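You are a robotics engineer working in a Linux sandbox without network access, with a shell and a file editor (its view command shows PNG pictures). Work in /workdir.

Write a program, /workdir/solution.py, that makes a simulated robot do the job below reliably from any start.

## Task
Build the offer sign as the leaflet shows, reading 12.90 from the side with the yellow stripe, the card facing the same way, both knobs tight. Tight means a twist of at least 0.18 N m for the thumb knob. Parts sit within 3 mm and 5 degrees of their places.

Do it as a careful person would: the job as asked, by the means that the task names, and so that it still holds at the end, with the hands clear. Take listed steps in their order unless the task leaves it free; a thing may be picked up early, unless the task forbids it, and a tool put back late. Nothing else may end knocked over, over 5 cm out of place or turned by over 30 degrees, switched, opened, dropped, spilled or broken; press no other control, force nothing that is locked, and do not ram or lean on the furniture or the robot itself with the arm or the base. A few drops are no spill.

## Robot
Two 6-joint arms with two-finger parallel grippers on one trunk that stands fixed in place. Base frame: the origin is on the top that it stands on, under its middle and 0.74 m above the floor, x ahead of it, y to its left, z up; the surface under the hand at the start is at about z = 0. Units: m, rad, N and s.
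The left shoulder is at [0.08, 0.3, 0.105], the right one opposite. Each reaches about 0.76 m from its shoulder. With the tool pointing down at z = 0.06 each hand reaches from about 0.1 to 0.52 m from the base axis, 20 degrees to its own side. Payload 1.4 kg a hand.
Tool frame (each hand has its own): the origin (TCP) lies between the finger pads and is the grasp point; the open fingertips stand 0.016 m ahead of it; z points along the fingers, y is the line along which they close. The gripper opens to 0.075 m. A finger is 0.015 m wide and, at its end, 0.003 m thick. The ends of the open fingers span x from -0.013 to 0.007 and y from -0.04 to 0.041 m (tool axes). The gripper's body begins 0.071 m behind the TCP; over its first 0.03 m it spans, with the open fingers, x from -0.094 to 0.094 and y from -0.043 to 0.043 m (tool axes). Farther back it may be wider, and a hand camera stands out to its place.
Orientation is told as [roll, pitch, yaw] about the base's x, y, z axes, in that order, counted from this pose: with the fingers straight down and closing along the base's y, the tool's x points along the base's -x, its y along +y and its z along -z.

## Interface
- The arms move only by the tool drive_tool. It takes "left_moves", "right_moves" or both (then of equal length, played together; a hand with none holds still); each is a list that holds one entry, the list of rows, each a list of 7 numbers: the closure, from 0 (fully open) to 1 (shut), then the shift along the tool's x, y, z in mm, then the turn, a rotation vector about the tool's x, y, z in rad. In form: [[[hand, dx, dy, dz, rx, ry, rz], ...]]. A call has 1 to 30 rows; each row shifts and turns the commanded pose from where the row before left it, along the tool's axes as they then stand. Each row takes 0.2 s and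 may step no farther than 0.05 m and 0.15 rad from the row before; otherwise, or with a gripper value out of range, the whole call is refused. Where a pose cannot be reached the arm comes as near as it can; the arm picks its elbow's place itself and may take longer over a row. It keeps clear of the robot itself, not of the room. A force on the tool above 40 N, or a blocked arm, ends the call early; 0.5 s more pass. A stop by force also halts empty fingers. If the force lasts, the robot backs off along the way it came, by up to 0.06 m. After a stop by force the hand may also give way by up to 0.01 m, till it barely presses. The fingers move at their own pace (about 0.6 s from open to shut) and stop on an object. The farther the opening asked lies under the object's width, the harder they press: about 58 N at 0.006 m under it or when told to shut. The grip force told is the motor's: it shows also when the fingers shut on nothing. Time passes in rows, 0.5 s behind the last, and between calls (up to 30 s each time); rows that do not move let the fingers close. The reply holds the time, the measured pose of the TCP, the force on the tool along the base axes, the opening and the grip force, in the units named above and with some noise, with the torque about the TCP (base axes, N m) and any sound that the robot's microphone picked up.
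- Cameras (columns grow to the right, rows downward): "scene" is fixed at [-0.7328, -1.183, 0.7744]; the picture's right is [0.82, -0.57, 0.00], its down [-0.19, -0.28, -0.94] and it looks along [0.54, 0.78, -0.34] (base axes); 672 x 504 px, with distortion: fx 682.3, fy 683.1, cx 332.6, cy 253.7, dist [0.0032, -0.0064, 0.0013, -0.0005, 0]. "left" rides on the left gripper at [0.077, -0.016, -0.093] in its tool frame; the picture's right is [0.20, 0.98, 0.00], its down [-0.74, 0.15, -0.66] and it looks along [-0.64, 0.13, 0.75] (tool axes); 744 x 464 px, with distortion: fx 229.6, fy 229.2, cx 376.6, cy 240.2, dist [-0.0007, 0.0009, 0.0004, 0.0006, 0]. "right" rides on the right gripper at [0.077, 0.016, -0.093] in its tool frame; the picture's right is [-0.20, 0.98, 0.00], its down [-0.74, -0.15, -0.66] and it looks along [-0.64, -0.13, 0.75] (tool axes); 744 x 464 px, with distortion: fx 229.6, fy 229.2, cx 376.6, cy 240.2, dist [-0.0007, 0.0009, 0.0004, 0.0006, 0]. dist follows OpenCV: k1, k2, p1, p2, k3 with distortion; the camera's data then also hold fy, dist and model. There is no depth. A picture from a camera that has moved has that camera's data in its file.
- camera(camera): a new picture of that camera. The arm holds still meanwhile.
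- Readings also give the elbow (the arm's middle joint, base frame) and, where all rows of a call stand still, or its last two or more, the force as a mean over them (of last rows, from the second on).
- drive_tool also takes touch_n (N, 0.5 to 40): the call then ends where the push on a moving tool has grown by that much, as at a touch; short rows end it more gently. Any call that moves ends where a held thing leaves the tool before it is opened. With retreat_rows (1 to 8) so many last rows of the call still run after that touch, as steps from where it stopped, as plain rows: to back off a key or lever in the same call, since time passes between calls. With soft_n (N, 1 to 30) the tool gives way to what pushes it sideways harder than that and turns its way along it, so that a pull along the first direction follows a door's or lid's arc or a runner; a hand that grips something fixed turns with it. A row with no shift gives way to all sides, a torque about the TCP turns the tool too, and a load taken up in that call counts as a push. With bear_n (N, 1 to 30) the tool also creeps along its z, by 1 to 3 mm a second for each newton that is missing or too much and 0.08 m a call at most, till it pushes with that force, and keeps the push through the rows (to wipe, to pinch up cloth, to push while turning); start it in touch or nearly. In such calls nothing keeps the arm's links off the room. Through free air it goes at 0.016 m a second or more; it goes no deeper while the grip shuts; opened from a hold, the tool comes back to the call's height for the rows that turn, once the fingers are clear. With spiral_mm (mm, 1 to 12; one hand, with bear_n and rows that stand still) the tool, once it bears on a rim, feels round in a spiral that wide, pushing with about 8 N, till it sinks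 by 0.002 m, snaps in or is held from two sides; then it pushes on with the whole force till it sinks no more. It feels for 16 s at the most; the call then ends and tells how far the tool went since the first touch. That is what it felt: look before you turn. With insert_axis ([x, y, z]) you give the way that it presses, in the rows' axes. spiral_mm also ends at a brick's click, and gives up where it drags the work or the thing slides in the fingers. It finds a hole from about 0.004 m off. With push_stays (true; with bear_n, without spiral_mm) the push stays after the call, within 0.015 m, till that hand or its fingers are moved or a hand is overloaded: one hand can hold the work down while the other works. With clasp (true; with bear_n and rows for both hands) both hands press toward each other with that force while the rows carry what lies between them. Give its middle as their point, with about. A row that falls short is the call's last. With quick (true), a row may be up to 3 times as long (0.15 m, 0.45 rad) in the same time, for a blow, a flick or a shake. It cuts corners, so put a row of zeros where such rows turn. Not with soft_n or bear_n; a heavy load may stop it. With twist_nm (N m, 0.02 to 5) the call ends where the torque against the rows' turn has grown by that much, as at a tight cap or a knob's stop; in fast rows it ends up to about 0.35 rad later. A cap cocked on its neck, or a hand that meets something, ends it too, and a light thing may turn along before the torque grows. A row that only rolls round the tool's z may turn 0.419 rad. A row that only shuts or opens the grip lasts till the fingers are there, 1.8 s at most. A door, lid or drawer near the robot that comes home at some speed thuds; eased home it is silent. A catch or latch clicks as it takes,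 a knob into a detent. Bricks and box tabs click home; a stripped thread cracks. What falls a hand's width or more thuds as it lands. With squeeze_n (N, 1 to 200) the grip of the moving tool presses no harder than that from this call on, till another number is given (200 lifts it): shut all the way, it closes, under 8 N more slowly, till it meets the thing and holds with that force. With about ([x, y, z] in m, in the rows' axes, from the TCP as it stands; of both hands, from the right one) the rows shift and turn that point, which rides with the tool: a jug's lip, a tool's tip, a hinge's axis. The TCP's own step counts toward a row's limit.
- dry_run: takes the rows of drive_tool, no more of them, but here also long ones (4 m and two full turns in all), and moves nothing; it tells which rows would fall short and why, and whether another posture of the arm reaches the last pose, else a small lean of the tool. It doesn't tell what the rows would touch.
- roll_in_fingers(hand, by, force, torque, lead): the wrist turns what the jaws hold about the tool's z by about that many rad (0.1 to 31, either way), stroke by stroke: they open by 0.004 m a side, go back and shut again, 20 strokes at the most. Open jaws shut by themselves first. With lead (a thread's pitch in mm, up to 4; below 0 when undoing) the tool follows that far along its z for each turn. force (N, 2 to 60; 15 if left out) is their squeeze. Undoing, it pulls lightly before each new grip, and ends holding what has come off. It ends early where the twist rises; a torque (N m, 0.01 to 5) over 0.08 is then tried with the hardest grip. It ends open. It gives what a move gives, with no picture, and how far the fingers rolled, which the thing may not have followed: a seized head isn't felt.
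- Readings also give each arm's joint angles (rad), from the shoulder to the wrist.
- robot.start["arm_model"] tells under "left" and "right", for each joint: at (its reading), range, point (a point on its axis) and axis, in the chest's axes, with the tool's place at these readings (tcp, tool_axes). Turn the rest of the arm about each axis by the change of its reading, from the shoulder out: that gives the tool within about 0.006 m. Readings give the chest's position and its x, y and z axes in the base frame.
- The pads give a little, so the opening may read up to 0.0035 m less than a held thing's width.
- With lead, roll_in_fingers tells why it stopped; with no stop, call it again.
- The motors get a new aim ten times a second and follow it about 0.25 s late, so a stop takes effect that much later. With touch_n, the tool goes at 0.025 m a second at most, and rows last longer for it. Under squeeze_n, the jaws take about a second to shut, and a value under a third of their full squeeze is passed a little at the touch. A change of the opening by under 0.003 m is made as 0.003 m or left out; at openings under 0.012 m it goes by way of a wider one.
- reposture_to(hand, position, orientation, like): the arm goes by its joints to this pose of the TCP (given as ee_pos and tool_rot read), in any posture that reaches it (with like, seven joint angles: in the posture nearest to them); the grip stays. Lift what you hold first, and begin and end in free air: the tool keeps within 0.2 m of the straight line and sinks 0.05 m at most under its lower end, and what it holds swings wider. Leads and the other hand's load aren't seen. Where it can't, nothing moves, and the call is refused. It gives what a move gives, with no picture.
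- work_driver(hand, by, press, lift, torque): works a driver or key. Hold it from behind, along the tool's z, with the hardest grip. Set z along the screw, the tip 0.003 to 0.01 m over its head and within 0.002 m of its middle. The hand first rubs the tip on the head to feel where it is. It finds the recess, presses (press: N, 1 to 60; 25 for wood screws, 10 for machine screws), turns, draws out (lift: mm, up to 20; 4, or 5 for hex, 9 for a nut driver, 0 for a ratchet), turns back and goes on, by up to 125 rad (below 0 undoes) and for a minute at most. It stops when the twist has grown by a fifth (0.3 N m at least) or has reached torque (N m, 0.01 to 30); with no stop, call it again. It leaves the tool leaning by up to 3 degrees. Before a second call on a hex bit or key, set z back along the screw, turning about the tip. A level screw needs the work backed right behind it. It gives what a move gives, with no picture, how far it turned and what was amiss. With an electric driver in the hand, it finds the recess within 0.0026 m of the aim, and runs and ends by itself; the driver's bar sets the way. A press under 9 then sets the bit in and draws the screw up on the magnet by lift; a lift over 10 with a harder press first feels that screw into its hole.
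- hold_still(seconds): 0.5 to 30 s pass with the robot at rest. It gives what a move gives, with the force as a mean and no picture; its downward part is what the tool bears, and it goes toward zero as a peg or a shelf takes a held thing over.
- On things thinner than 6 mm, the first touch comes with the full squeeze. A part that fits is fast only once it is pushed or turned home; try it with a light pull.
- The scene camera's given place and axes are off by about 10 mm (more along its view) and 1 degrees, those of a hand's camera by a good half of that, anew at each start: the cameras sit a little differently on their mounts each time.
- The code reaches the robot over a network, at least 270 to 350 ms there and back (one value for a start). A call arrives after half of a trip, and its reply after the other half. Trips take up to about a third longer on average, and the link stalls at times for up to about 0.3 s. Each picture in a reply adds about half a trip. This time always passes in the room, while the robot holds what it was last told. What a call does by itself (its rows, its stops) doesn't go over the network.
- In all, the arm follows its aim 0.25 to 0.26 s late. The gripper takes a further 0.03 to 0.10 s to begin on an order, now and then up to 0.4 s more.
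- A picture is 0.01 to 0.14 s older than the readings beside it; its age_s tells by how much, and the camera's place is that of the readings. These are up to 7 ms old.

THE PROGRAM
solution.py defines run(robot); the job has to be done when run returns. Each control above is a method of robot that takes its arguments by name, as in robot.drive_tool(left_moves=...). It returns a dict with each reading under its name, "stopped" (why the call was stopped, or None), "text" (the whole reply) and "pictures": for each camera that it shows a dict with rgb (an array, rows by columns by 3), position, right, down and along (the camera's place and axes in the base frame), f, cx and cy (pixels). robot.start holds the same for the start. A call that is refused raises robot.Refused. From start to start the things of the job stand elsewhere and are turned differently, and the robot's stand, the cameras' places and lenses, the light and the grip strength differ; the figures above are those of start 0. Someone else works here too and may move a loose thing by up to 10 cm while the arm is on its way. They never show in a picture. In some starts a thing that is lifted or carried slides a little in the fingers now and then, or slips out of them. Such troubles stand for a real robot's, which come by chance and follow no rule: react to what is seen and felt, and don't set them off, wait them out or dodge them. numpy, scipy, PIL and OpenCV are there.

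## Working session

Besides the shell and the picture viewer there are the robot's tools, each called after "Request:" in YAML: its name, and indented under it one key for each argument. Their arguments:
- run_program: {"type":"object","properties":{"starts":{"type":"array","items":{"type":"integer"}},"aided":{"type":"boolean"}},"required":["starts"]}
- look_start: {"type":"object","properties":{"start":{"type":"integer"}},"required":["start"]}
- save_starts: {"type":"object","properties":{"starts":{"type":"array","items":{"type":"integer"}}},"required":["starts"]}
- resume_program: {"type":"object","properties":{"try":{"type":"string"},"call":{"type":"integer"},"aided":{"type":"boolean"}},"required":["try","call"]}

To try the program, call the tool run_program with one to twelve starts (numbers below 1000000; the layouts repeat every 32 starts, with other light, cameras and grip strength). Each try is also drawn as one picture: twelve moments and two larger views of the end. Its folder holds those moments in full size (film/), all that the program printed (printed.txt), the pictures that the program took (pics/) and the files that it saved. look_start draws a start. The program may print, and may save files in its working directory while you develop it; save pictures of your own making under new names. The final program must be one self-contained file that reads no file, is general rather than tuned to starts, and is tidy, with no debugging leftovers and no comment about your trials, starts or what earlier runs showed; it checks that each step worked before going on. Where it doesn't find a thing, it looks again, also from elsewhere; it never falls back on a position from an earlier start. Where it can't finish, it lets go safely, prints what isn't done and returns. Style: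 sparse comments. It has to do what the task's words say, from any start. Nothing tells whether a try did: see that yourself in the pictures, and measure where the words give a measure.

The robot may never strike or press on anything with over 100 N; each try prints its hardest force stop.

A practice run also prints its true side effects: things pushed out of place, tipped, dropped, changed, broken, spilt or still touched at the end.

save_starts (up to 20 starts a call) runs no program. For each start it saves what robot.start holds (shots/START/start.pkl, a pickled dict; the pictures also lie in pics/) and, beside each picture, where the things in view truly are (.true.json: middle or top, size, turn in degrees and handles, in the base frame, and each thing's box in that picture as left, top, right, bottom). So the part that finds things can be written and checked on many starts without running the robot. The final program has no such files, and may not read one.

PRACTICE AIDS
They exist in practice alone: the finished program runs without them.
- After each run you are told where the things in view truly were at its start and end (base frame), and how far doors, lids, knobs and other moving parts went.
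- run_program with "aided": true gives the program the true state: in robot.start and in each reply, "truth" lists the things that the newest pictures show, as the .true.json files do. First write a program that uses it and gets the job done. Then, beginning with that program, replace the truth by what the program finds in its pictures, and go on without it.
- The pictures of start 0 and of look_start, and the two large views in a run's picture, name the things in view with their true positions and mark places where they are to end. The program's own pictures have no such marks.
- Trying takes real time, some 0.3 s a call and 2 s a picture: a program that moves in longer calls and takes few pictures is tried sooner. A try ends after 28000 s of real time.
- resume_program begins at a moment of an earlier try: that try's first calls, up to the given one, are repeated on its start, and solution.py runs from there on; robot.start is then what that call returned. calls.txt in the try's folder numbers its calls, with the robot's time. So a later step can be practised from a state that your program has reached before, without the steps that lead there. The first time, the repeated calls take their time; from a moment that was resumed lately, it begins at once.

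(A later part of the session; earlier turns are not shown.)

```bash
cd /workdir && cat src/j1_survey.py src/j2_read.py
```

```text
# ---------------------------------------------------------------- looking the table over

# Postures of the left arm, high and close to its shoulder, for use before anything is known.
FIRST_LOOKS = np.array([[0.35, -0.55, 1.5, 1.43, 0.2, -1.8], [-0.1, -0.5, 1.5, 1.43, 0.5, -1.85],
                        [-0.6, -0.3, 1.25, 1.44, -0.12, 1.6], [0, -0.4, 1.45, 1.43, -0.5, 1.6],
                        [0.45, -0.55, 1.5, 1.43, -0.5, 1.6], [1.2, -0.5, 1.63, 1.3, -0.59, 1.58]])
BENCH = block((-0.62, 0.53), (-0.27, 0.47), (-1, 1))
IN_HOLDER = {CARD: [(0, 0.024, 0.031)], POST: [(-0.03, -0.02, 0.079), (0.03, -0.02, 0.079)]}


class Surveyor(Planner):
    """Moves the cameras about to find the parts and to calibrate the arms on them."""

    def __init__(self, robot):
        super().__init__()
        self.drive, self.pictures = Driver(robot, self.arms), []
        self.holder, self.leaflet = self.add("holder", HOLDER), self.add("leaflet", LEAFLET)
        self.card, self.posts = self.add("card", CARD), [self.add("post", POST) for _ in range(2)]
        self.rails = [self.add("tile rail", TILE_RAIL), self.add("card rail", CARD_RAIL), self.add("top rail", TOP_RAIL)]
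        self.tiles = [self.add("tile", TILES["2"]) for _ in TILES]
        self.knobs = [self.add("knob", KNOB) for _ in range(2)]
        self.stowed = [*self.posts, self.card]

    def go(self, arm, q):
        self.drive.travel(arm, self.route(arm, q))

    def visit(self, arm, q):
        """Go to a viewpoint; one that can't be got to is not offered again."""
        try:
            self.go(arm, q)
        except Astray:
            raise
        except Trouble:
            self.pools[arm] = self.pools[arm][norm(self.pools[arm] - q) > 0.4]
            return False
        return True

    def park(self, arm):
        if abs(arm.q - mirrored(arm, PARK)).max() > 0.06:
            self.go(arm, mirrored(arm, PARK))
        if arm.closure and not arm.held:
            self.drive.grip(arm, FULL_GAP)

    def snap(self, arm):
        self.pictures = self.pictures[-35:] + [self.drive.picture(arm)]
        return self.pictures[-1]

    def look(self, arm, things=None):
        return self.take_in(self.snap(arm), things)

    def on_bench(self, points):
        T, half = BENCH
        return (abs(apply(inv(self.base.T @ T), points.reshape(-1, 3))) < half).all(1).reshape(points.shape[:-1])

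    def vacant(self, points):
        return self.on_bench(points) & (gaps_to_boxes(points, 0, self.boxes()) > 0.004)

    def first_looks(self):
        for arm in self.arms:
            self.drive.rise(arm)
            self.park(arm)
        for arm in self.arms:
            for q in mirrored(arm, FIRST_LOOKS):
                self.go(arm, q)
                self.snap(arm)
            blurred = copy.copy(self.pictures[-1])
            blurred.rgb = np.median([picture.rgb for picture in self.pictures[-len(FIRST_LOOKS):]], 0)
            self.learn_lens(blurred)
            self.windows[arm] = self.pictures[-1]
            self.park(arm)

    def place_base(self):
        T, score, picture = max(((*self.find_base(picture), picture) for picture in self.pictures),
                                key=lambda hit: hit[1])
        if score < 0.55:
            raise Trouble("the base is not to be seen")
        self.put(self.base, frame(pos(T) * [1, 1, 0] + 0.018 * EZ, rot(2, yaw_of(T))), [0.03, 0.03, 0, 0, 0, 0.1])
        calibration = Calibration(self, self.base)
        for each in sorted(self.pictures, key=lambda each: each is not picture):
            calibration.add(each)
        return calibration

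    def calibrate(self, arm, calibration):
        """Look at the base from several sides."""
        points = apply(self.base.T, grid([-0.13, -0.06, 0, 0.06, 0.13], [-0.048, 0.048], [0]))
        used, found = [], 0

        def merit(shown, rays, q):
            middle = rays.mean(1)
            fresh = np.prod([ramp(norm(q - other), 0.3, 1.8) for other in used], 0)
            return shown.mean(1) ** 2 * ramp(norm(middle), 0.8, 0.25) * ramp(unit(middle)[:, 2], 0.2, 0.6) * fresh

        while found < 3 and len(used) < 6:
            used.append(self.viewpoint(arm, points, merit, [self.base])[0])
            found += self.visit(arm, used[-1]) and calibration.add(self.snap(arm))
        self.park(arm)

    def cover(self, centre, radius, times, use):
        """Take and use pictures till every spot of the bench within radius has shown well, so many times."""
        steps = np.arange(-radius, radius, min(radius / 4, 0.055))
        points = np.c_[centre[:2] + grid(steps, steps), np.full(len(steps) ** 2, 0.015)]
        points = points[self.vacant(points) & (norm(points[:, :2] - centre[:2]) < radius)
                        & (np.minimum(*(norm(points - arm.home) for arm in self.arms)) < 0.8)]

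        def quality(shown, rays):
            return shown * ramp(norm(rays), 0.7, 0.35) * ramp(unit(rays)[..., 2], 0.25, 0.55)

        def covered(picture):
            return quality(in_sight(picture, points, self.boxes()), pos(picture.pose()) - points)

        def merit(shown, rays, q):
            fresh = np.prod([ramp(norm(q - old.q), 0.1, 0.8) for old in self.pictures if old.arm is arm], 0)
            return 3 * fresh * np.clip(wanted, 0, quality(shown, rays)).mean(1)

        wanted = np.full(len(points), times) - sum(map(covered, self.pictures))
        for arm in sorted(self.arms, key=lambda arm: norm(arm.home - centre)):
            for _ in range(9):
                q, worth = self.viewpoint(arm, points, merit)
                if worth < 0.1:
                    break
                if self.visit(arm, q):
                    use(self.snap(arm))
                    wanted = wanted - covered(self.pictures[-1])
            self.park(arm)

    def assign(self, things, shapes, pictures, centre, radius, turns=UPRIGHT):
        """Give the things that are not placed yet the best of the hits for these shapes."""
        missing, hits = [thing for thing in things if thing.T is None], []

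        def fits_in(shape, T):
            return self.vacant(apply(T, grid(np.linspace(-0.4, 0.4, 9), [0], [0]) * shape.size)).all()

        for shape in shapes if missing else ():
            missing[0].shape = shape
            for T, score in self.hunt(shape, pictures, self.vacant, centre, radius, turns, len(missing) + 5):
                if score > 0.4 and fits_in(shape, T):
                    T = self.sharpen(shape, T, pictures)
                    hits.append((score * self.support(missing[0], T, pictures) * (0.95 + 0.05 * T[2, 2]), T, shape))
        for score, T, shape in sorted(hits, key=lambda hit: -hit[0]):
            if score > 0.38 and missing and fits_in(shape, T):
                note("hit %s %s" % (things[0].name, np.round(pos(T), 3)), score, None)
                missing[0].shape = shape
                self.settle_on(missing.pop(0), T, pictures)

    def best_hit(self, thing, groups, pictures):
        """The score and pose of the best match among groups of rough poses."""
        views, hits = [self.open_view(picture) for picture in pictures], []
        for poses in groups:
            T, score = self.polish(thing.shape, poses, pictures, views)
            T = self.sharpen(thing.shape, T, pictures)
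            hits.append((score * self.support(thing, T, pictures), T, poses))
        note(thing.name, [hit[0] for hit in hits], None)
        return max(hits, key=lambda hit: hit[0])

    def place_leaflet(self, pictures):
        spots = grid(np.arange(-0.3, 0.5, 0.025), np.arange(0.2, 0.42, 0.025), [-0.018])
        poses = self.base.T @ frame(spots) @ LEAFLET.resting(LEAFLET_LEAN)
        score, T, _ = self.best_hit(self.leaflet, np.array_split(poses, 6), pictures)
        if score > 0.15:
            self.settle_on(self.leaflet, T, pictures, [0.004, 0.004, 0.002, 0.005, 0.005, 0.02])

    def green_seen(self, T, pictures):
        """How much of the green picture on its front a card at T shows."""
        spots, total = apply(T, CARD.badge[1][:, :3]) - 0.001 * T[:3, 1], 0
        for picture in pictures:
            camera = picture.pose()
            facing = ramp(unit(pos(camera) - pos(T)) @ -T[:3, 1], 0.1, 0.4)
            green = picture.tint(GREEN, picture.pixels(apply(inv(camera), spots)))
            total += facing * (in_sight(picture, spots, self.boxes([self.card])) * (green - 0.2)).mean()
        return total

    def fill_holder(self, pictures):
        """Place what still stands in the holder; the card tells which way round that is."""
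        turns = frame(R=rot(2, np.array([0, np.pi])))
        groups = [way @ frame(IN_HOLDER[CARD][0]) @ turns for way in self.holder.T @ turns]
        poses = self.best_hit(self.card, groups, pictures)[2]
        self.holder.T = poses[0] @ inv(frame(IN_HOLDER[CARD][0]))
        note("green", [self.green_seen(T, pictures) for T in poses], None)
        self.settle_on(self.card, max(poses, key=lambda T: self.green_seen(T, pictures)), pictures, STANDING)
        for post, place in zip(self.posts, IN_HOLDER[POST]):
            if post in self.stowed:
                self.settle_on(post, self.holder.T @ frame(place), pictures, STANDING)

    def find_all(self, pictures):
        centre = pos(self.base.T @ BENCH[0])
        if self.leaflet.T is None:
            self.place_leaflet(pictures)
        self.assign([self.holder], [HOLDER], pictures, centre, 0.65)
        if self.holder.T is not None and self.card.T is None:
            self.fill_holder(pictures)
        for rail in self.rails:
            self.assign([rail], [rail.shape], pictures, centre, 0.65)
        self.assign(self.tiles, [TILES[mark] for mark in ".19"], pictures, centre, 0.65)
        self.assign(self.knobs, [KNOB], pictures, centre, 0.65)

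    def survey(self):
        self.first_looks()
        calibration = self.place_base()
        self.pictures = []
        for arm in self.arms:
            self.calibrate(arm, calibration)
        self.cover(pos(self.base.T @ BENCH[0]), 0.7, 3, calibration.add)
        self.pin(self.base)
        self.find_all(self.pictures)
        for times in (4, 6):
            if len(self.known()) < len(self.things):
                self.cover(pos(self.base.T @ BENCH[0]), 0.7, times, self.take_in)
                self.find_all(self.pictures)
        self.unseen = UNSEEN[1:] if self.leaflet.T is None else []

    def turn_over(self, thing):
        """Give a thing that has tumbled the half turn that shows most of its edges."""
        def evidence(T):
            self.put(thing, T, FOUND)
            total = 0
            for picture in self.nearest_views(T, self.pictures, 4):
                count = len(Outline(picture, thing.shape, T, self.boxes([thing])).points)
                total += count * ((self.track(picture, thing, need=np.inf) or 0.45) - 0.45 + 0.02 * T[2, 2])
            return total

        self.settle_on(thing, max(thing.T @ frame(R=HALF_TURNS), key=evidence), self.pictures)

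    def find_again(self, things, guesses=()):
        """Look for things that are no longer where they were: at the poses guessed for the first, nearby, everywhere."""
        first, centre = things[0], pos(things[0].pose())
        stowed = self.stowed if first is self.holder else []
        for arm in sorted(self.arms, key=lambda arm: norm(pos(arm.tool()) - centre), reverse=True):
            self.park(arm)
        for thing in [*things, *stowed]:
            thing.T = None
        heights = [0.05] + [pos(T)[2] + first.shape.size[2] / 2 for T in guesses] + [0.165] * len(stowed)
        self.unseen = self.unseen + [(inv(self.base.T) @ frame(centre * [1, 1, 0]), np.r_[0.2, 0.2, max(heights) - 0.01])]
        self.pictures = []
        try:
            for radius, times in ((0.17, 2.5), (0.17, 5), (0.35, 3), (0.8, 3)):
                self.cover(centre, radius, times, self.take_in)
                share, T = max(((self.support(first, T, self.pictures, STANDING), T) for T in guesses if first.T is None),
                               key=lambda hit: hit[0], default=(0, None))
                note("guess", share, None)
                for thing in things[int(share > 0.7):]:
                    self.assign([thing], [thing.shape], self.pictures, centre, radius, rests_of(thing.shape))
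                if first.T is None and share > 0.55:
                    self.settle_on(first, T, self.pictures, STANDING)
                if all(thing.T is not None for thing in things):
                    break
            if stowed and first.T is not None:
                self.fill_holder(self.pictures)
        finally:
            self.unseen.pop()
# ---------------------------------------------------------------- reading the tiles

def oval(x, z, half_width, half_height):
    return rot(2, np.arange(17) * np.pi / 8)[:, :2, 0] * (half_width, half_height) + (x, z)


# The pen strokes of the figures, in mm from the middle of a tile's face.
STROKES = {"1": [[(-6, 8), (0.5, 12), (0.5, -11)], [(-7, -11), (8, -11)]],
           "2": [[(-6.5, 6.5), (-5, 10), (0, 11.5), (4.5, 10), (6.2, 6), (4.5, 2), (-4, -5.5), (-6.8, -11), (7.5, -11)]],
           "3": [[(-6.5, 7), (-4.5, 10.5), (0, 11.5), (4.5, 10), (6, 6), (4, 2), (-1.5, 0.5), (4, -1), (6.7, -5.5),
                  (5, -10), (0, -11.7), (-5, -10.2), (-7, -6.5)]],
           "9": [oval(-0.3, 4.3, 6.3, 7), [(6.5, 4), (6.5, -3), (4.5, -9.5), (0, -11.7), (-4, -10.5), (-6, -7.5)]],
           "0": [oval(0, 0, 6.5, 11.6)], ".": [oval(0, -11, 1, 1)]}
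STROKES["6"] = [-np.array(stroke) for stroke in STROKES["9"]]
MARKS, PRICE = "".join(STROKES), "12.90"


@cache
def figure(mark):
    """The ink on a face, a pixel to the mm."""
    ink = np.zeros((47 * 8, 33 * 8), np.uint8)
    lines = [np.int32((np.array(stroke) * [1, -1] + [16.5, 23.5]) * 8) for stroke in STROKES[mark]]
    cv2.polylines(ink, lines, False, 255, 32)
    return cv2.resize(ink, (33, 47), interpolation=cv2.INTER_AREA).astype(np.float32) / 255


def misfits(picture, T, reach, boxes):
    """How much worse than a blank each mark fits the front of a tile at T, over reach mm to either side."""
    face = apply(T, grid(range(18, -19, -1), [-7], range(-reach, reach + 1))[:, ::-1] * MM)
    ray = apply(inv(T), pos(picture.pose())) + 0.007 * EY
    u = picture.pixels(apply(inv(picture.pose()), face)).reshape(37, -1, 2)
    steps = np.array([u[18, 1] - u[18, 0], u[19, 0] - u[18, 0]])
    area = abs(np.linalg.det(steps))
    if ray[1] > -0.2 * norm(ray) or area < 0.14 or in_sight(picture, face[::7], boxes).mean() < 0.93:
        return np.zeros(len(MARKS))
    r, g, _ = cv2.split(picture.sample(u))
    ink = (r - g) / np.median(r)
    ink = (ink - ink.mean()).ravel()
    blur = np.exp(-0.5 * (norm(grid(range(-8, 9), range(-8, 9))[:, ::-1] @ steps) / 0.85) ** 2).reshape(17, 17)
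    costs = []
    for mark in MARKS:
        model = cv2.filter2D(figure(mark), -1, blur / blur.sum())[:, 13 - reach:20 + reach]
        models = np.lib.stride_tricks.sliding_window_view(model, u.shape[:2]).reshape(-1, ink.size)
        models = models - models.mean(1, keepdims=True)
        depth = np.clip(models @ ink / (norm(models) ** 2 + 1e-6), 0.25, 0.8)
        costs.append(((ink - depth[:, None] * models) ** 2).mean(1).min())
    return 10 * min(area, 0.6) * np.log((np.array(costs) + 2e-4) / ((ink ** 2).mean() + 2e-4))


class Reader(Surveyor):
    """Tells the tiles apart, and their fronts from their backs."""

    def facings(self, tile, upright=True):
        """The poses that look the same as a tile's own but for the print."""
        turns = rot(2, np.arange(0, 4, 1 if tile.shape is TILES["."] else 2) * QUARTER)
        return tile.T @ frame(R=turns if upright else np.concatenate([turns, turns @ rot(1, np.pi)]))

    def doubts(self, tile, poses):
        reach, boxes = (5 if tile.shape is TILES["."] else 12), self.boxes([tile])
        return np.array([sum(misfits(picture, T, reach, boxes) for picture in self.pictures) for T in poses])

    def look_at_fronts(self, poses, used):
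        """Take a picture of as many of these tiles' fronts as can be; False if none can be shown."""
        points, fronts = apply(poses, -0.007 * EY), -poses[:, :3, 1]

        def merit(shown, rays, q):
            area = (unit(rays) * fronts).sum(-1) * (0.23 / np.maximum(norm(rays), 0.15)) ** 2
            fresh = np.prod([ramp(norm(q - other), 0.1, 0.6) for other in used], 0)
            return fresh * (shown * ramp(area, 0.12, 0.6)).sum(1)

        (q, worth), arm = max(((self.viewpoint(arm, points + 0.003 * fronts, merit), arm) for arm in self.arms),
                              key=lambda option: option[0][1])
        if worth > 0.1:
            used.append(q)
            self.park(self.other(arm))
            if self.visit(arm, q):
                self.look(arm)
        return worth > 0.1

    def read_tiles(self):
        """Give each tile its mark and turn it the right way round, with closer looks where needed."""
        tiles, used = [tile for tile in self.tiles if tile.T is not None], []
        while True:
            poses = [self.facings(tile) for tile in tiles]
            doubts = [self.doubts(tile, ways) + 4 * ((tile.shape is TILES["."]) != (np.array([*MARKS]) == "."))
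                      for tile, ways in zip(tiles, poses)]
            costs = np.array([doubt.min(0) for doubt in doubts])
            pairs, sure, unread = list(zip(*linear_sum_assignment(costs))), {}, []
            for i, k in pairs:
                rival = costs + 1e3 * np.outer(np.arange(len(tiles)) == i, np.arange(len(MARKS)) == k)
                lead = rival[linear_sum_assignment(rival)].sum() - costs[linear_sum_assignment(costs)].sum()
                sure[MARKS[k]] = min(lead, np.diff(np.sort(doubts[i][:, k]))[0])
                if min(sure[MARKS[k]], -costs[i, k]) < 3:
                    unread += list(poses[i][doubts[i].min(1) < 2.5])
            done = all(min(sure[MARKS[k]], -costs[i, k]) >= 3 for i, k in pairs if MARKS[k] in PRICE)
            note("read " + " ".join("%s:%.1f" % x for x in sure.items()), len(unread), None)
            if done or not unread or len(used) >= 10 or not self.look_at_fronts(np.array(unread), used):
                break
        if min(sure.get(mark, 0) for mark in PRICE) < 1.5:
            raise Failure("the tiles can't all be read")
        for i, k in pairs:
            tiles[i].name, tiles[i].shape = "tile " + MARKS[k], TILES[MARKS[k]]
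            self.settle_on(tiles[i], poses[i][doubts[i][:, k].argmin()], self.pictures)

    def read_again(self, tile):
        """Turn a tile that has been moved the right way round; False if its print can't be seen."""
        used, k = [], MARKS.index(tile.name[-1])
        while True:
            poses = self.facings(tile, upright=False)
            doubts = self.doubts(tile, poses)[:, k] * (0.88 + 0.12 * poses[:, 2, 2]) - 1.5 * poses[:, 2, 2]
            sure = doubts.min() < -3 and np.diff(np.sort(doubts))[0] > 2
            if sure or len(used) >= 4 or not self.look_at_fronts(poses[doubts <= max(doubts.min(), 2.5)], used):
                tile.T = poses[doubts.argmin()]
                return sure
```

```bash
cd /workdir && cat src/g_sight.py; cat dev/t2.py; nproc; free -g
```

```text
# ---------------------------------------------------------------- finding things

class Sight(Belief):
    """Finds things in pictures and feeds what it measures to the filter."""

    def boxes(self, skip=()):
        return FIXTURES + [box for thing in self.known() if thing not in skip for box in thing.boxes()]

    def open_view(self, picture, skip=()):
        """1 where neither the robot nor a known thing is in the picture."""
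        view, back = picture.free.copy(), inv(picture.pose())
        for T, half in self.boxes(skip):
            corners = apply(back @ T, grid([-1, 1], [-1, 1], [-1, 1]) * (half + 0.001))
            if corners[:, 2].min() > 0.02:
                cv2.fillConvexPoly(view, cv2.convexHull(picture.pixels(corners).round().astype(np.int32)), 0)
        for centre, radius in zip(apply(back, picture.balls[:, :3]), picture.balls[:, 3]):
            if centre[2] > 0.06:
                size = radius * picture.focal[0] * norm(centre) / centre[2] ** 2
                cv2.circle(view, picture.pixels(centre).round().astype(int).tolist(), int(size) + 1, 0, -1)
        return view

    def fit(self, picture, thing, cov, tries=2):
        """The best fit of a thing within cov of where it is expected; None if it is hidden."""
        prior, boxes = thing.pose(), self.boxes([thing])
        outline = Outline(picture, thing.shape, prior, boxes)
        if len(outline.points) < 10 or outline.shown < 0.2:
            return None
        fits, moves = [outline.refine(edge_search([outline], prior, cov), prior, cov)], outline.project(prior)[2]
        if norm(moves @ root(cov)).max() < 5 or thing.shape.colour == METAL:
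            return fits[0]
        view, precision = self.open_view(picture, [thing]), np.linalg.inv(cov + 1e-12 * np.eye(6))
        near = np.linalg.inv(precision + moves.T @ moves / len(moves) / 2.5 ** 2)

        def score(poses):
            match, shown = colour_match(picture, thing.shape, poses, view)
            steps = between(prior, poses)
            return match * ramp(shown, 0, 0.4) - 0.004 * (steps @ precision * steps).sum(1)

        for _ in range(tries):
            scatter = RNG.normal(size=(600, 6)) * RNG.uniform(0, 1.3, (600, 1)) @ root(cov).T
            T = climb(score, nudged(prior, scatter), root(cov), (0.4, 0.25, 0.15, 0.1, 0.06))[0]
            outline = Outline(picture, thing.shape, T, boxes)
            if len(outline.points) >= 10 and outline.shown >= 0.2:
                fits.append(outline.refine(edge_search([outline], T, near), prior, cov))
        return max(fits, key=lambda fit: fit.support)

    def track(self, picture, thing, need=0.55):
        """Measure a thing where it is expected. Gives the share of its edges found, None if it is hidden."""
        J = self.seen_from(picture, thing)
        cov = J @ self.cov @ J.T
        fit = self.fit(picture, thing, cov)
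        if fit is None:
            return None
        surprise = fit.pull @ np.linalg.pinv(fit.information + fit.information @ cov @ fit.information, 1e-9) @ fit.pull
        support = fit.support * (surprise < 40)
        if support >= need:
            self.correct(J, fit.information, fit.pull)
        return support

    def take_in(self, picture, things=None, skip=()):
        self.wander(picture.arm, picture.q)
        return {thing: self.track(picture, thing) for thing in things or self.known() if thing not in skip}

    def locate(self, thing, pictures, slack):
        """Measure a thing that may have jumped within slack. Gives the shares of the pictures that show it.

        A jump counts only if it explains all pictures together clearly better.
        """
        def score(shares):
            return np.mean([0.5 if share is None else share for share in shares])

        before = self.snapshot()
        shares = [self.track(picture, thing) for picture in pictures]
        best = score(shares) + 0.15, shares, self.snapshot()
        for order in itertools.permutations(pictures) if min(score([share]) for share in shares) < 0.7 else ():
            self.restore(before)
            self.loosen(thing, slack)
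            for picture in order:
                self.track(picture, thing, need=0.62)
            shares = [fit and fit.support for fit in (self.fit(picture, thing, SNUG) for picture in pictures)]
            if score(shares) > max(best[0], 0.58):
                best = score(shares), shares, self.snapshot()
        self.restore(best[2])
        return [share for share in best[1] if share is not None]

    def learn_lens(self, picture):
        """Find where the camera sits from a picture of the open fingers against a blurred room."""
        arm, fingers = picture.arm, self.add("fingers", open_fingers(picture.arm.side))
        self.put(fingers, np.eye(4), np.zeros(6), arm)
        picture.free = np.ones_like(picture.free)
        guesses = np.outer(np.arange(-0.036, 0.05, 0.005), np.r_[arm.lens()[:3, 2], 0, 0, 0])

        def support(guess, need=np.inf):
            arm.cal[LENS] = guess
            return self.track(picture, fingers, need=need) or 0

        shares = np.convolve([support(guess) for guess in guesses], [0.5, 1, 0.5], "same")
        tries = itertools.product((0.85, 0.75, 0.65), range(4), guesses[np.argsort(-shares)[:3]])
        found = any(support(guess, need) >= need for need, _, guess in tries)
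        self.things.remove(fingers)
        if not found:
            raise Failure(f"the {arm.name} camera does not show its fingers")

    def from_above(self, shape, pictures, views, height, centre, radius, cell):
        """The shape's colour on a level plane, as all pictures show it together."""
        steps = np.arange(-radius, radius, cell)
        points = np.stack(np.broadcast_arrays(centre[0] + steps[:, None], centre[1] + steps, height), -1)
        total, weights = np.zeros((2, len(steps), len(steps)), np.float32)
        for picture, view in zip(pictures, views):
            seen = apply(inv(picture.pose()), points)
            u = picture.pixels(seen)
            weight = picture.lookup(view, u) / norm(seen) ** 3
            total += weight * picture.tint(shape.colour, u)
            weights += weight
        return points, total / (weights + 0.5), (weights > 0).astype(np.float32)

    def polish(self, shape, poses, pictures, views):
        """The pose near the given ones that the pictures' colours bear out best, and its score."""
        merit = [colour_match(picture, shape, poses, view)[1].mean()
                 / norm(pos(picture.pose()) - pos(poses).mean(0)) for picture, view in zip(pictures, views)]
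        chosen = np.argsort(merit)[::-1][:5]

        def score(poses):
            fits, shown = np.moveaxis([colour_match(pictures[k], shape, poses, views[k]) for k in chosen], 1, 0)
            return (fits * shown).sum(0) / (shown.sum(0) + 0.15)

        step = np.diag([0.005, 0.005, 0, 0, 0, min(0.008 / shape.size.max(), 0.2)])
        return climb(score, poses, step, (1.5, 1, 0.5, 0.3), keep=6)

    def hunt(self, shape, pictures, allowed, centre, radius, turns=UPRIGHT, tries=6):
        """Poses on the table at which the pictures show a shape, with their scores."""
        views, cell, seeds = [self.open_view(picture) for picture in pictures], 0.004, []
        for rest in shape.resting(turns):
            size = abs(axes(rest)) @ shape.size
            points, plan, covered = self.from_above(shape, pictures, views, 0.7 * size[2], centre, radius, cell)
            yaws = np.arange(0, np.pi, 0.09 if size.max() > 0.1 else 0.4)
            responses = np.array([footprint_response(plan, covered, size, yaw, cell) for yaw in yaws])
            best = responses.max(0) * allowed(points)
            peaks = np.argwhere((best > 0.1) & (best == cv2.dilate(best, np.ones((9, 9), np.uint8))))
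            seeds += [(best[i, j], frame(points[i, j] * [1, 1, 0], rot(2, yaws[responses[:, i, j].argmax()])) @ rest)
                      for i, j in peaks]
        spins = rot(2, np.arange(0, 2 * np.pi, np.pi if shape.size.max() > 0.1 else np.pi / 8))
        return [self.polish(shape, frame(pos(seed), spins @ axes(seed)), pictures, views)
                for _, seed in sorted(seeds, key=lambda seed: -seed[0])[:tries]]

    def nearest_views(self, T, pictures, count):
        """The pictures that show a place from nearest."""
        def merit(picture):
            return in_sight(picture, apply(T, 0.01 * np.eye(3)), FIXTURES).mean() / norm(pos(picture.pose()) - pos(T))
        return sorted(pictures, key=merit, reverse=True)[:count]

    def sharpen(self, shape, T, pictures):
        """The pose on the table near T at which the edges fit several pictures at once."""
        for spread in (0.007, 0.0025):
            outlines = [Outline(picture, shape, T, self.boxes()) for picture in self.nearest_views(T, pictures, 6)]
            outlines = [outline for outline in outlines if len(outline.points) >= 10]
            if outlines:
                T = edge_search(outlines, T, np.diag([spread, spread, 0, 0, 0, min(spread / shape.size.max(), 0.1)]) ** 2)
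        return T

    def support(self, thing, T, pictures, spread=FOUND):
        """The share of a thing's edges that the pictures would show if it stood at T."""
        self.put(thing, T, spread)
        shares = [self.track(picture, thing, need=np.inf) for picture in self.nearest_views(T, pictures, 4)]
        thing.T = None
        return np.mean([share for share in shares if share is not None] or 0)

    def settle_on(self, thing, T, pictures, spread=FOUND):
        self.put(thing, T, spread)
        for picture in self.nearest_views(T, pictures, 6):
            self.take_in(picture, [thing])

    def find_base(self, picture):
        """The base by its yellow stripe, in one picture of a camera whose place is only roughly known."""
        count, labels = cv2.connectedComponents(((picture.colours[YELLOW] > 20) * picture.free).astype(np.uint8))
        best = None, 0
        for label in range(1, count):
            spots = picture.on_plane(np.argwhere(labels == label)[:, ::-1], 0.015)[:, :2]
            if len(spots) < 80 or not np.isfinite(spots).all() or spots[:, 0].mean() > 0.47:
                continue
            middle = spots.mean(0)
            spread, directions = np.linalg.eigh(np.cov(spots.T))
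            width, length = np.sqrt(12 * spread)
            if 0.09 < length < 0.15 and 0.01 < width < 0.026:
                yaws = np.arctan2(*directions[::-1, 1]) + np.array([0, np.pi])
                poses = frame(np.r_[middle, 0], rot(2, yaws)) @ frame((0, 0.035, 0.018))
                hit = climb(lambda T: np.prod(colour_match(picture, BASE, T, picture.free), 0), poses,
                            np.diag([0.005, 0.005, 0.008, 0.03, 0.03, 0.04]), (1, 1, 0.6, 0.35, 0.2))
                if hit[1] > best[1] and abs(wrap(yaw_of(hit[0]) + QUARTER)) < 1.4:
                    best = hit
        return best


def footprint_response(plan, covered, size, yaw, cell):
    """How much a rectangle at each place of a plan stands out from the strip around it."""
    half = int(norm(size[:2]) / 2 / cell) + 5
    steps = np.arange(-half, half + 1) * cell
    local = abs(np.stack(np.broadcast_arrays(steps[:, None], steps), -1) @ rot(2, yaw)[:2, :2])
    outside = (local - size[:2] / 2).max(-1)
    means = []
    for region in (outside < 0, (outside > 0.004) & (outside < 0.014)):
        kernel = (region / region.sum()).astype(np.float32)
        share = cv2.filter2D(covered, -1, kernel)
        means.append(cv2.filter2D(plan, -1, kernel) / np.maximum(share, 0.05))
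    return (means[0] - means[1]) * ramp(share, 0.2, 0.6)


class Calibration:
    """Sightings of the base, each fitted by itself, from which both arms are worked out at once."""

    def __init__(self, sight, base):
        self.sight, self.base, self.sightings = sight, base, []
        self.prior, self.moved = sight.cov.copy(), np.zeros(len(sight.cov))

    def add(self, picture):
        J = self.sight.seen_from(picture, self.base)
        fits = [self.sight.fit(picture, self.base, J @ cov @ J.T, 3) for cov in (self.prior, self.sight.cov)]
        fit = max(filter(None, fits), key=lambda fit: fit.support, default=None)
        if fit is None or fit.support < 0.5:
            return False
        camera = twists(axes(picture.pose()), np.zeros(3))
        noise = np.linalg.inv(camera.T @ fit.information @ camera + 10 * np.eye(6))
        self.sightings.append((picture, inv(picture.pose()) @ fit.T, noise))
        return picture in self.solve()

    def solve(self):
        """Least squares, leaving out sightings that the others contradict. Gives the pictures kept."""
        kept, rounds = list(self.sightings), 0
        drift = np.concatenate([arm.slots[DRIFT] for arm in self.sight.arms])
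        while rounds < 3:
            H = np.array([self.sight.seen_from(picture, self.base) for picture, _, _ in kept])
            cameras = [twists(axes(picture.pose()), np.zeros(3)) for picture, _, _ in kept]
            noises = [camera @ noise @ camera.T + J * self.prior[drift, drift] @ J.T
                      for camera, (_, _, noise), J in zip(cameras, kept, H[..., drift])]
            H[..., drift] = 0
            H = np.vstack(H)
            misses = np.concatenate([between(self.base.T, picture.pose() @ T) for picture, T, _ in kept])
            precision = np.linalg.inv(H @ self.prior @ H.T + block_diag(*noises))
            pulls = precision @ (misses + H @ self.moved)
            self.sight.shift(self.prior @ H.T @ pulls - self.moved)
            self.moved, rounds = self.prior @ H.T @ pulls, rounds + 1
            oddness = [pulls[k] @ np.linalg.solve(precision[np.ix_(k, k)], pulls[k])
                       for k in np.arange(len(H)).reshape(-1, 6)]
            if rounds > 1 and max(oddness) > 35 and len(kept) > 1:
                del kept[np.argmax(oddness)]
                rounds = 1
        self.sight.cov = self.prior - self.prior @ H.T @ precision @ H @ self.prior
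        return [picture for picture, _, _ in kept]
from off import *
def overlay(run,call,k=3,point=(-.05,0,-.06),size=230):
    L=looks(run);c=max(x for x in L if x<call);j=L[c];arm,t=j.focus;names=pic_names(run);n=names[c+1]
    o=j.other(arm);way=o.way.copy();p=load_pic(j,run,n);o.way=p.way=way
    j.take_in(p);cs,r=arm.balls(arm.q[None],arm.gap);cs=apply(inv(p.pose()),cs[0])
    u0=p.pixels(apply(inv(p.pose()),apply(arm.tool(),point)));M=np.array([[k,0,size*k/2-k*u0[0]],[0,k,size*k/2-k*u0[1]]])
    im=cv2.warpAffine(np.ascontiguousarray(p.rgb[...,::-1]),M,(size*k,size*k),flags=cv2.INTER_CUBIC);im=(255*(im/255.)**.6).astype(np.uint8)
    mask=np.zeros(im.shape[:2],np.uint8)
    for ci,ri in zip(cs[:-LIMB_BALLS],r):
        d=RNG.normal(size=(200,3));u=p.pixels(ci+ri*unit(d))@M[:,:2].T+M[:,2];cv2.fillConvexPoly(mask,cv2.convexHull(u.astype(np.int32)),1)
    cv2.drawContours(im,cv2.findContours(mask,cv2.RETR_LIST,cv2.CHAIN_APPROX_NONE)[0],-1,(0,255,0),1)
    return im[::-1,::-1].copy()
if __name__=='__main__':
    sheet([overlay(*a) for a in(('027_start22',439),('027_start22',380),('027_start22',584),('027_start25',395))],2)
2
               total        used        free      shared  buff/cache   available
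Mem:               3           0           3           0           0           3
Swap:              0           0           0
```

```bash
cd /workdir && export OMP_NUM_THREADS=1 && python - <<'E'
import sys;sys.path.insert(0,'tools')
from ed import *
sub('b_','def finger_back(z):','FINGER, LIMB_BALLS','''FINGER_BACK = np.array([[-53, -48, -39, -29, -14, 16], [-91, -72, -56, -45, -30, -6]]) * MM


def finger_back(z):
    return np.interp(z, *FINGER_BACK)


def finger_balls():
    """Balls (x, y, z, radius) that fill a finger, with small ones along its edges; y counts from the pad."""
    balls = []
    for z in np.array([14.5, 9, 3, -4, -12, -21, -31, -43, -60]) * MM:
        r = finger_thickness(z) / 2
        back, front = finger_back(z + r / 3) + r, 0.007 - r
        count = int((front - back) / max(1.8 * r, 0.007)) + 2
        balls += [(x, r, z, r) for x in np.linspace(back, front, count)]
    balls += [(finger_back(z) + 0.0015, 0.0015, z, 0.0015) for z in np.arange(0.006, -0.016, -0.004)]
    balls += [(0.0055, 0.0015, z, 0.0015) for z in np.arange(-0.002, -0.025, -0.006)]
    for x in np.arange(-0.031, -0.09, -0.0065):
        z = np.interp(x, *FINGER_BACK[::-1])
        balls += [(x + 0.002, y, z - 0.003, 0.0035) for y in (0.0055, finger_thickness(z) - 0.002)]
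    return np.array(balls)


''')
E
python - <<'E'
import sys;sys.path.insert(0,'tools')
import build;m=build.load();print(len(m.FINGER),len(m.PALM))
E
python dev/t2.py
```

```text
69 54
```

View /workdir/view/a.png

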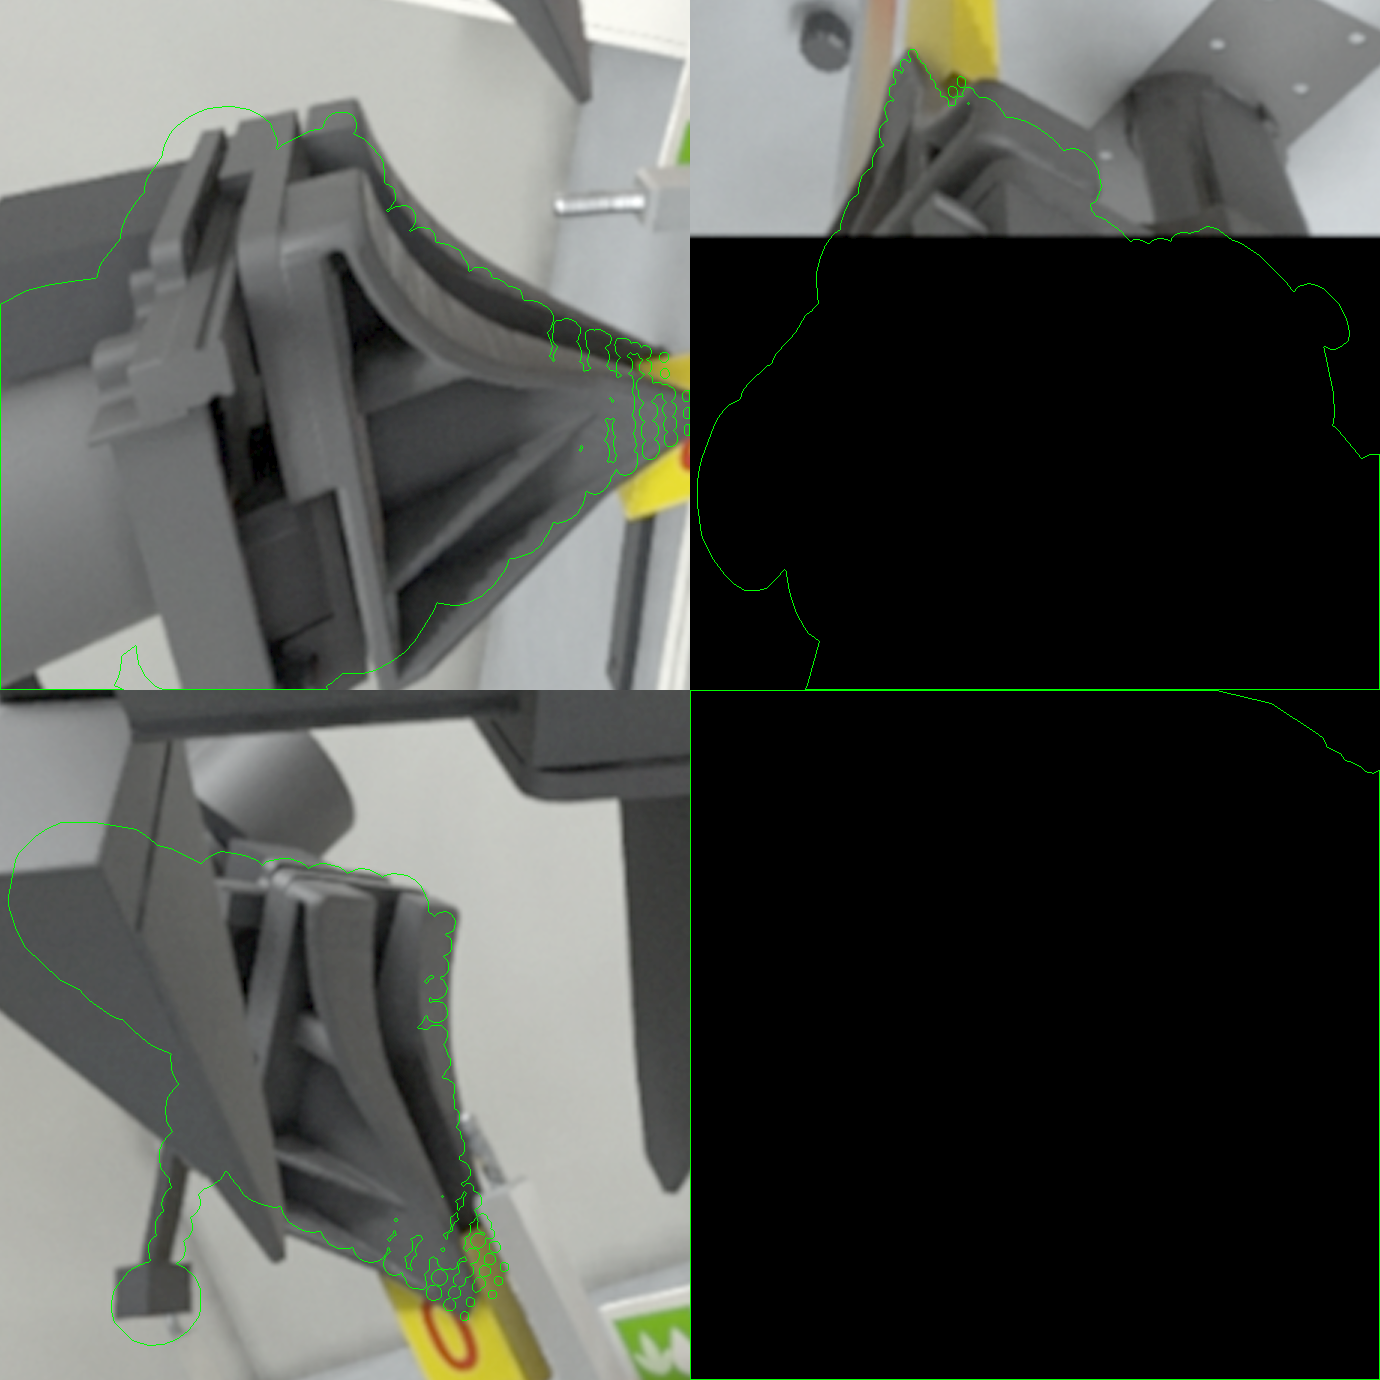

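```bash
cd /workdir && export OMP_NUM_THREADS=1 && python - <<'E'
import sys;sys.path.insert(0,'tools')
from ed import *
rep('b_','''    for x in np.arange(-0.031''','''    balls += [(0.005, finger_thickness(z) - 0.002, z, 0.003) for z in np.arange(-0.025, -0.06, -0.008)]
    for x in np.arange(-0.031''')
E
(python dev/plans.py 1 4 7 15 17 21 > /tmp/p1.txt 2>&1 &) ; python dev/plans.py 22 23 24 25 26 30 > /tmp/p2.txt 2>&1; sleep 20; cat /tmp/p1.txt /tmp/p2.txt
```

```text
1 27s P:l0.5 w12 t-37 (4,-2) | P:r0.3 w12 t-37 (0,-2) | TR:l2.3 w24 t-37 (-76,0) d35 | .:r0.1 w17 t-14 (0,-2) | 2:r1.5 w35 t0 (0,-2) > l0.7 w14 t-7 (-4,6) | 9:r0.5 w14 t-7 (4,13) | 1:r1.1 w14 t-37 (-10,13) | 0:r2.0 w14 t-30 (-4,-2) > r1.0 w14 t0 (4,12) | CR:l0.7 w24 t-30 (-22,-3) d15 | C:r0.3 w4 t-37 (0,4) | TOP:l0.9 w24 t-45 (0,1) | K:l0.9 w28 t37 (0,-1) | K:l0.5 w28 t-37 (0,-1)
  early top rail RAKE l c0.7 p55 len110 push0
  early top rail RAKE l c0.6 p27 len110 push0
  early top rail RAKE l c2.8 p22 len49 push2
4 17s P:l0.2 w12 t-37 (0,-2) | P:l0.3 w12 t-22 (0,14) | TR:l2.1 w24 t-37 (-76,0) d35 | .:l0.1 w17 t-14 (0,-2) | 2:l4.3 w14 t14 (13,7) > l1.7 w14 t-14 (-4,13) | 9:l0.6 w14 t-7 (4,13) | 1:l1.0 w14 t-37 (-10,13) | 0:l1.0 w14 t0 (13,6) | CR:l1.3 w24 t-29 (0,-2) d15 | C:l0.1 w4 t-37 (0,4) | TOP:l1.2 w24 t-22 (-88,0) | K:l0.3 w28 t-22 (0,-4) | K:l0.5 w28 t-29 (0,-1)
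  early top rail RAKE l c-0.2 p22 len109 push0
7 19s P:l0.2 w12 t-37 (0,-2) | P:l0.2 w12 t-22 (0,14) | TR:l2.1 w24 t-37 (77,0) d35 | .:l0.4 w14 t-22 (-4,7) > l0.1 w17 t-14 (0,-2) | 2:l3.4 w14 t-22 (-4,-2) > l1.7 w14 t-14 (-4,13) | 9:l1.5 w14 t7 (13,6) | 1:l1.1 w14 t-37 (-10,13) | 0:l2.0 w37 t0 (0,-2) > l1.0 w14 t0 (13,6) | CR:l1.3 w24 t-30 (0,-3) d15 | C:l0.1 w4 t-37 (0,4) | TOP:l1.1 w24 t-22 (-88,0) | K:l0.4 w28 t-22 (0,-3) | K:l0.3 w28 t-30 (0,-2)
15 20s P:l0.3 w12 t-30 (0,31) | P:l0.3 w12 t-37 (0,-2) | TR:l1.8 w24 t-37 (-76,0) d35 | .:l0.4 w14 t22 (-4,-12) > l0.1 w17 t-14 (0,-2) | 2:l0.8 w14 t-7 (-4,6) | 9:r3.6 w14 t-22 (4,-2) > l1.8 w14 t-14 (13,13) | 1:r2.3 w31 t-14 (0,-2) > l1.1 w14 t0 (-10,6) | 0:l1.1 w14 t-37 (13,6) | CR:l0.7 w24 t-37 (87,-2) | C:l0.2 w4 t-37 (0,4) | TOP:l0.9 w24 t-45 (10,1) | K:l0.3 w28 t-30 (0,-2) | K:l0.1 w28 t-22 (0,-4)
17 17s P:r0.3 w12 t-37 (0,-2) | P:r0.3 w12 t-30 (0,31) | TR:l2.5 w24 t-30 (-22,0) d60 | .:r0.6 w17 t-14 (0,7) | 2:r3.1 w35 t0 (0,6) > l1.5 w14 t-14 (-13,13) | 9:r1.6 w14 t7 (13,6) | 1:r1.0 w14 t-37 (-10,13) | 0:r1.0 w14 t0 (13,6) | CR:l1.2 w24 t-29 (22,-5) d15 | C:r0.2 w4 t-37 (0,4) | TOP:l1.1 w24 t-45 (0,1) | K:l0.3 w28 t-29 (0,-4) | K:r0.5 w28 t-29 (0,-1)
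21 46s P:l0.3 w12 t-30 (4,31) | P:l0.3 w12 t-37 (4,-2) | TR:l1.8 w24 t-37 (77,0) d35 | .:l0.7 w17 t0 (0,-12) | 2:l1.1 w14 t-14 (-4,-2) > l0.6 w14 t-7 (-4,6) | 9:r3.6 w36 t0 (0,-2) > l1.8 w14 t-14 (13,13) | 1:l1.2 w14 t0 (-10,6) | 0:l1.8 w14 t-30 (4,13) | CR:l0.7 w24 t-37 (87,-2) | C:l0.2 w4 t-37 (0,4) | TOP:l1.0 w24 t-45 (10,1) | K:l1.6 w28 t22 (0,-4) > l0.2 w28 t-30 (0,-2) | K:l0.1 w28 t-22 (0,-4)
30 24s P:r0.3 w12 t-37 (0,-2) | P:r0.5 w12 t-37 (0,-2) | TR:l2.8 w24 t-37 (-88,0) d60 | .:r0.5 w17 t-37 (0,-2) | 2:l1.5 w14 t-37 (-4,-2) > r0.6 w14 t-7 (-4,6) | 9:r6.1 w36 t-59 (0,13) > r1.3 w14 t14 (13,13) | 1:r2.1 w31 t0 (0,-2) > r1.1 w14 t0 (-10,6) | 0:r1.1 w14 t-37 (13,6) | CR:r1.0 w24 t-37 (-88,-2) | C:r0.6 w4 t-30 (0,-10) | TOP:l1.6 w24 t-45 (32,1) | K:r0.2 w28 t-22 (0,-3) | K:r0.6 w28 t-22 (0,-3)
  early knob l1.4 w28 t14 (0,-3)
22 47s P:l0.3 w12 t-30 (0,31) | P:l0.3 w12 t-37 (0,-2) | TR:l1.8 w24 t-37 (-76,0) d35 | .:r0.9 w17 t-45 (0,-2) | 2:l1.5 w35 t-29 (0,-2) > l0.6 w14 t-7 (-4,6) | 9:l1.8 w14 t-14 (13,13) | 1:r2.3 w31 t-22 (0,-2) > l1.1 w14 t0 (-10,6) | 0:r1.8 w14 t-29 (4,-2) > l0.8 w14 t-37 (13,6) | CR:l0.7 w24 t-30 (87,-3) | C:l0.2 w4 t-37 (0,4) | TOP:l0.9 w24 t-45 (-11,1) | K:l0.2 w28 t-30 (0,-2) | K:l0.1 w28 t-22 (0,-3)
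23 18s P:l0.2 w12 t-37 (0,-2) | P:l0.3 w12 t-37 (0,-2) | TR:l1.8 w24 t-37 (-76,0) d35 | .:r0.6 w17 t-30 (0,-2) | 2:r0.9 w14 t-7 (4,-2) > l0.5 w14 t-7 (-4,13) | 9:r1.3 w14 t-14 (13,13) | 1:r1.3 w14 t-37 (-10,13) | 0:r2.5 w37 t-14 (0,7) > l0.9 w14 t-37 (13,6) | CR:l0.7 w24 t-37 (-88,-2) | C:l0.1 w4 t-37 (0,4) | TOP:l0.8 w24 t-45 (0,1) | K:r0.9 w28 t-45 (0,3) | K:l0.2 w28 t-22 (0,-4)
24 17s P:l0.3 w12 t-30 (0,31) | P:l0.3 w12 t-37 (0,-2) | TR:l1.9 w24 t-37 (-76,0) d35 | .:l0.2 w17 t-14 (0,-2) | 2:l1.2 w14 t-14 (-4,13) | 9:r3.6 w14 t-7 (4,6) > l1.8 w14 t-14 (13,13) | 1:r1.4 w14 t-37 (-10,13) | 0:l1.8 w37 t-14 (0,7) > l0.8 w14 t-37 (13,6) | CR:l0.7 w24 t-37 (-88,-2) | C:l0.1 w4 t-37 (0,4) | TOP:l1.0 w24 t-45 (10,1) | K:l0.3 w28 t-29 (0,-1) | K:l0.1 w28 t-22 (0,-4)
25 25s P:l0.2 w12 t-30 (0,31) | P:l0.2 w12 t-37 (0,-2) | TR:l2.0 w24 t-37 (77,0) d35 | .:l1.4 w17 t7 (0,-2) | 2:l1.0 w14 t-7 (-4,6) | 9:r3.6 w14 t-29 (4,-2) > l1.8 w14 t-14 (13,13) | 1:r2.2 w14 t0 (0,6) > l1.1 w14 t0 (-10,6) | 0:r1.7 w14 t-7 (-4,-2) > l0.8 w14 t-37 (13,6) | CR:l0.7 w24 t-30 (87,-3) | C:l0.1 w4 t-37 (0,4) | TOP:l4.7 w24 t-45 (54,1) > l0.7 w24 t-45 (-11,1) | K:l0.2 w28 t-37 (0,-1) | K:l0.5 w28 t-22 (0,-4)
26 20s P:r0.3 w12 t-37 (0,-2) | P:r0.3 w12 t-30 (0,31) | TR:l2.5 w24 t-30 (-22,0) d60 | .:r0.1 w17 t-14 (0,-2) | 2:r3.5 w35 t7 (0,6) > l1.4 w14 t-14 (-13,13) | 9:r1.0 w14 t-7 (13,6) | 1:r2.0 w31 t0 (0,-2) > r1.0 w14 t-37 (-10,13) | 0:r1.0 w14 t0 (13,6) | CR:l0.8 w24 t-37 (99,-2) | C:r0.2 w4 t-37 (0,4) | TOP:l1.1 w24 t-45 (-77,1) | K:l0.4 w28 t37 (0,-1) | K:r0.2 w28 t-30 (0,-2)
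```

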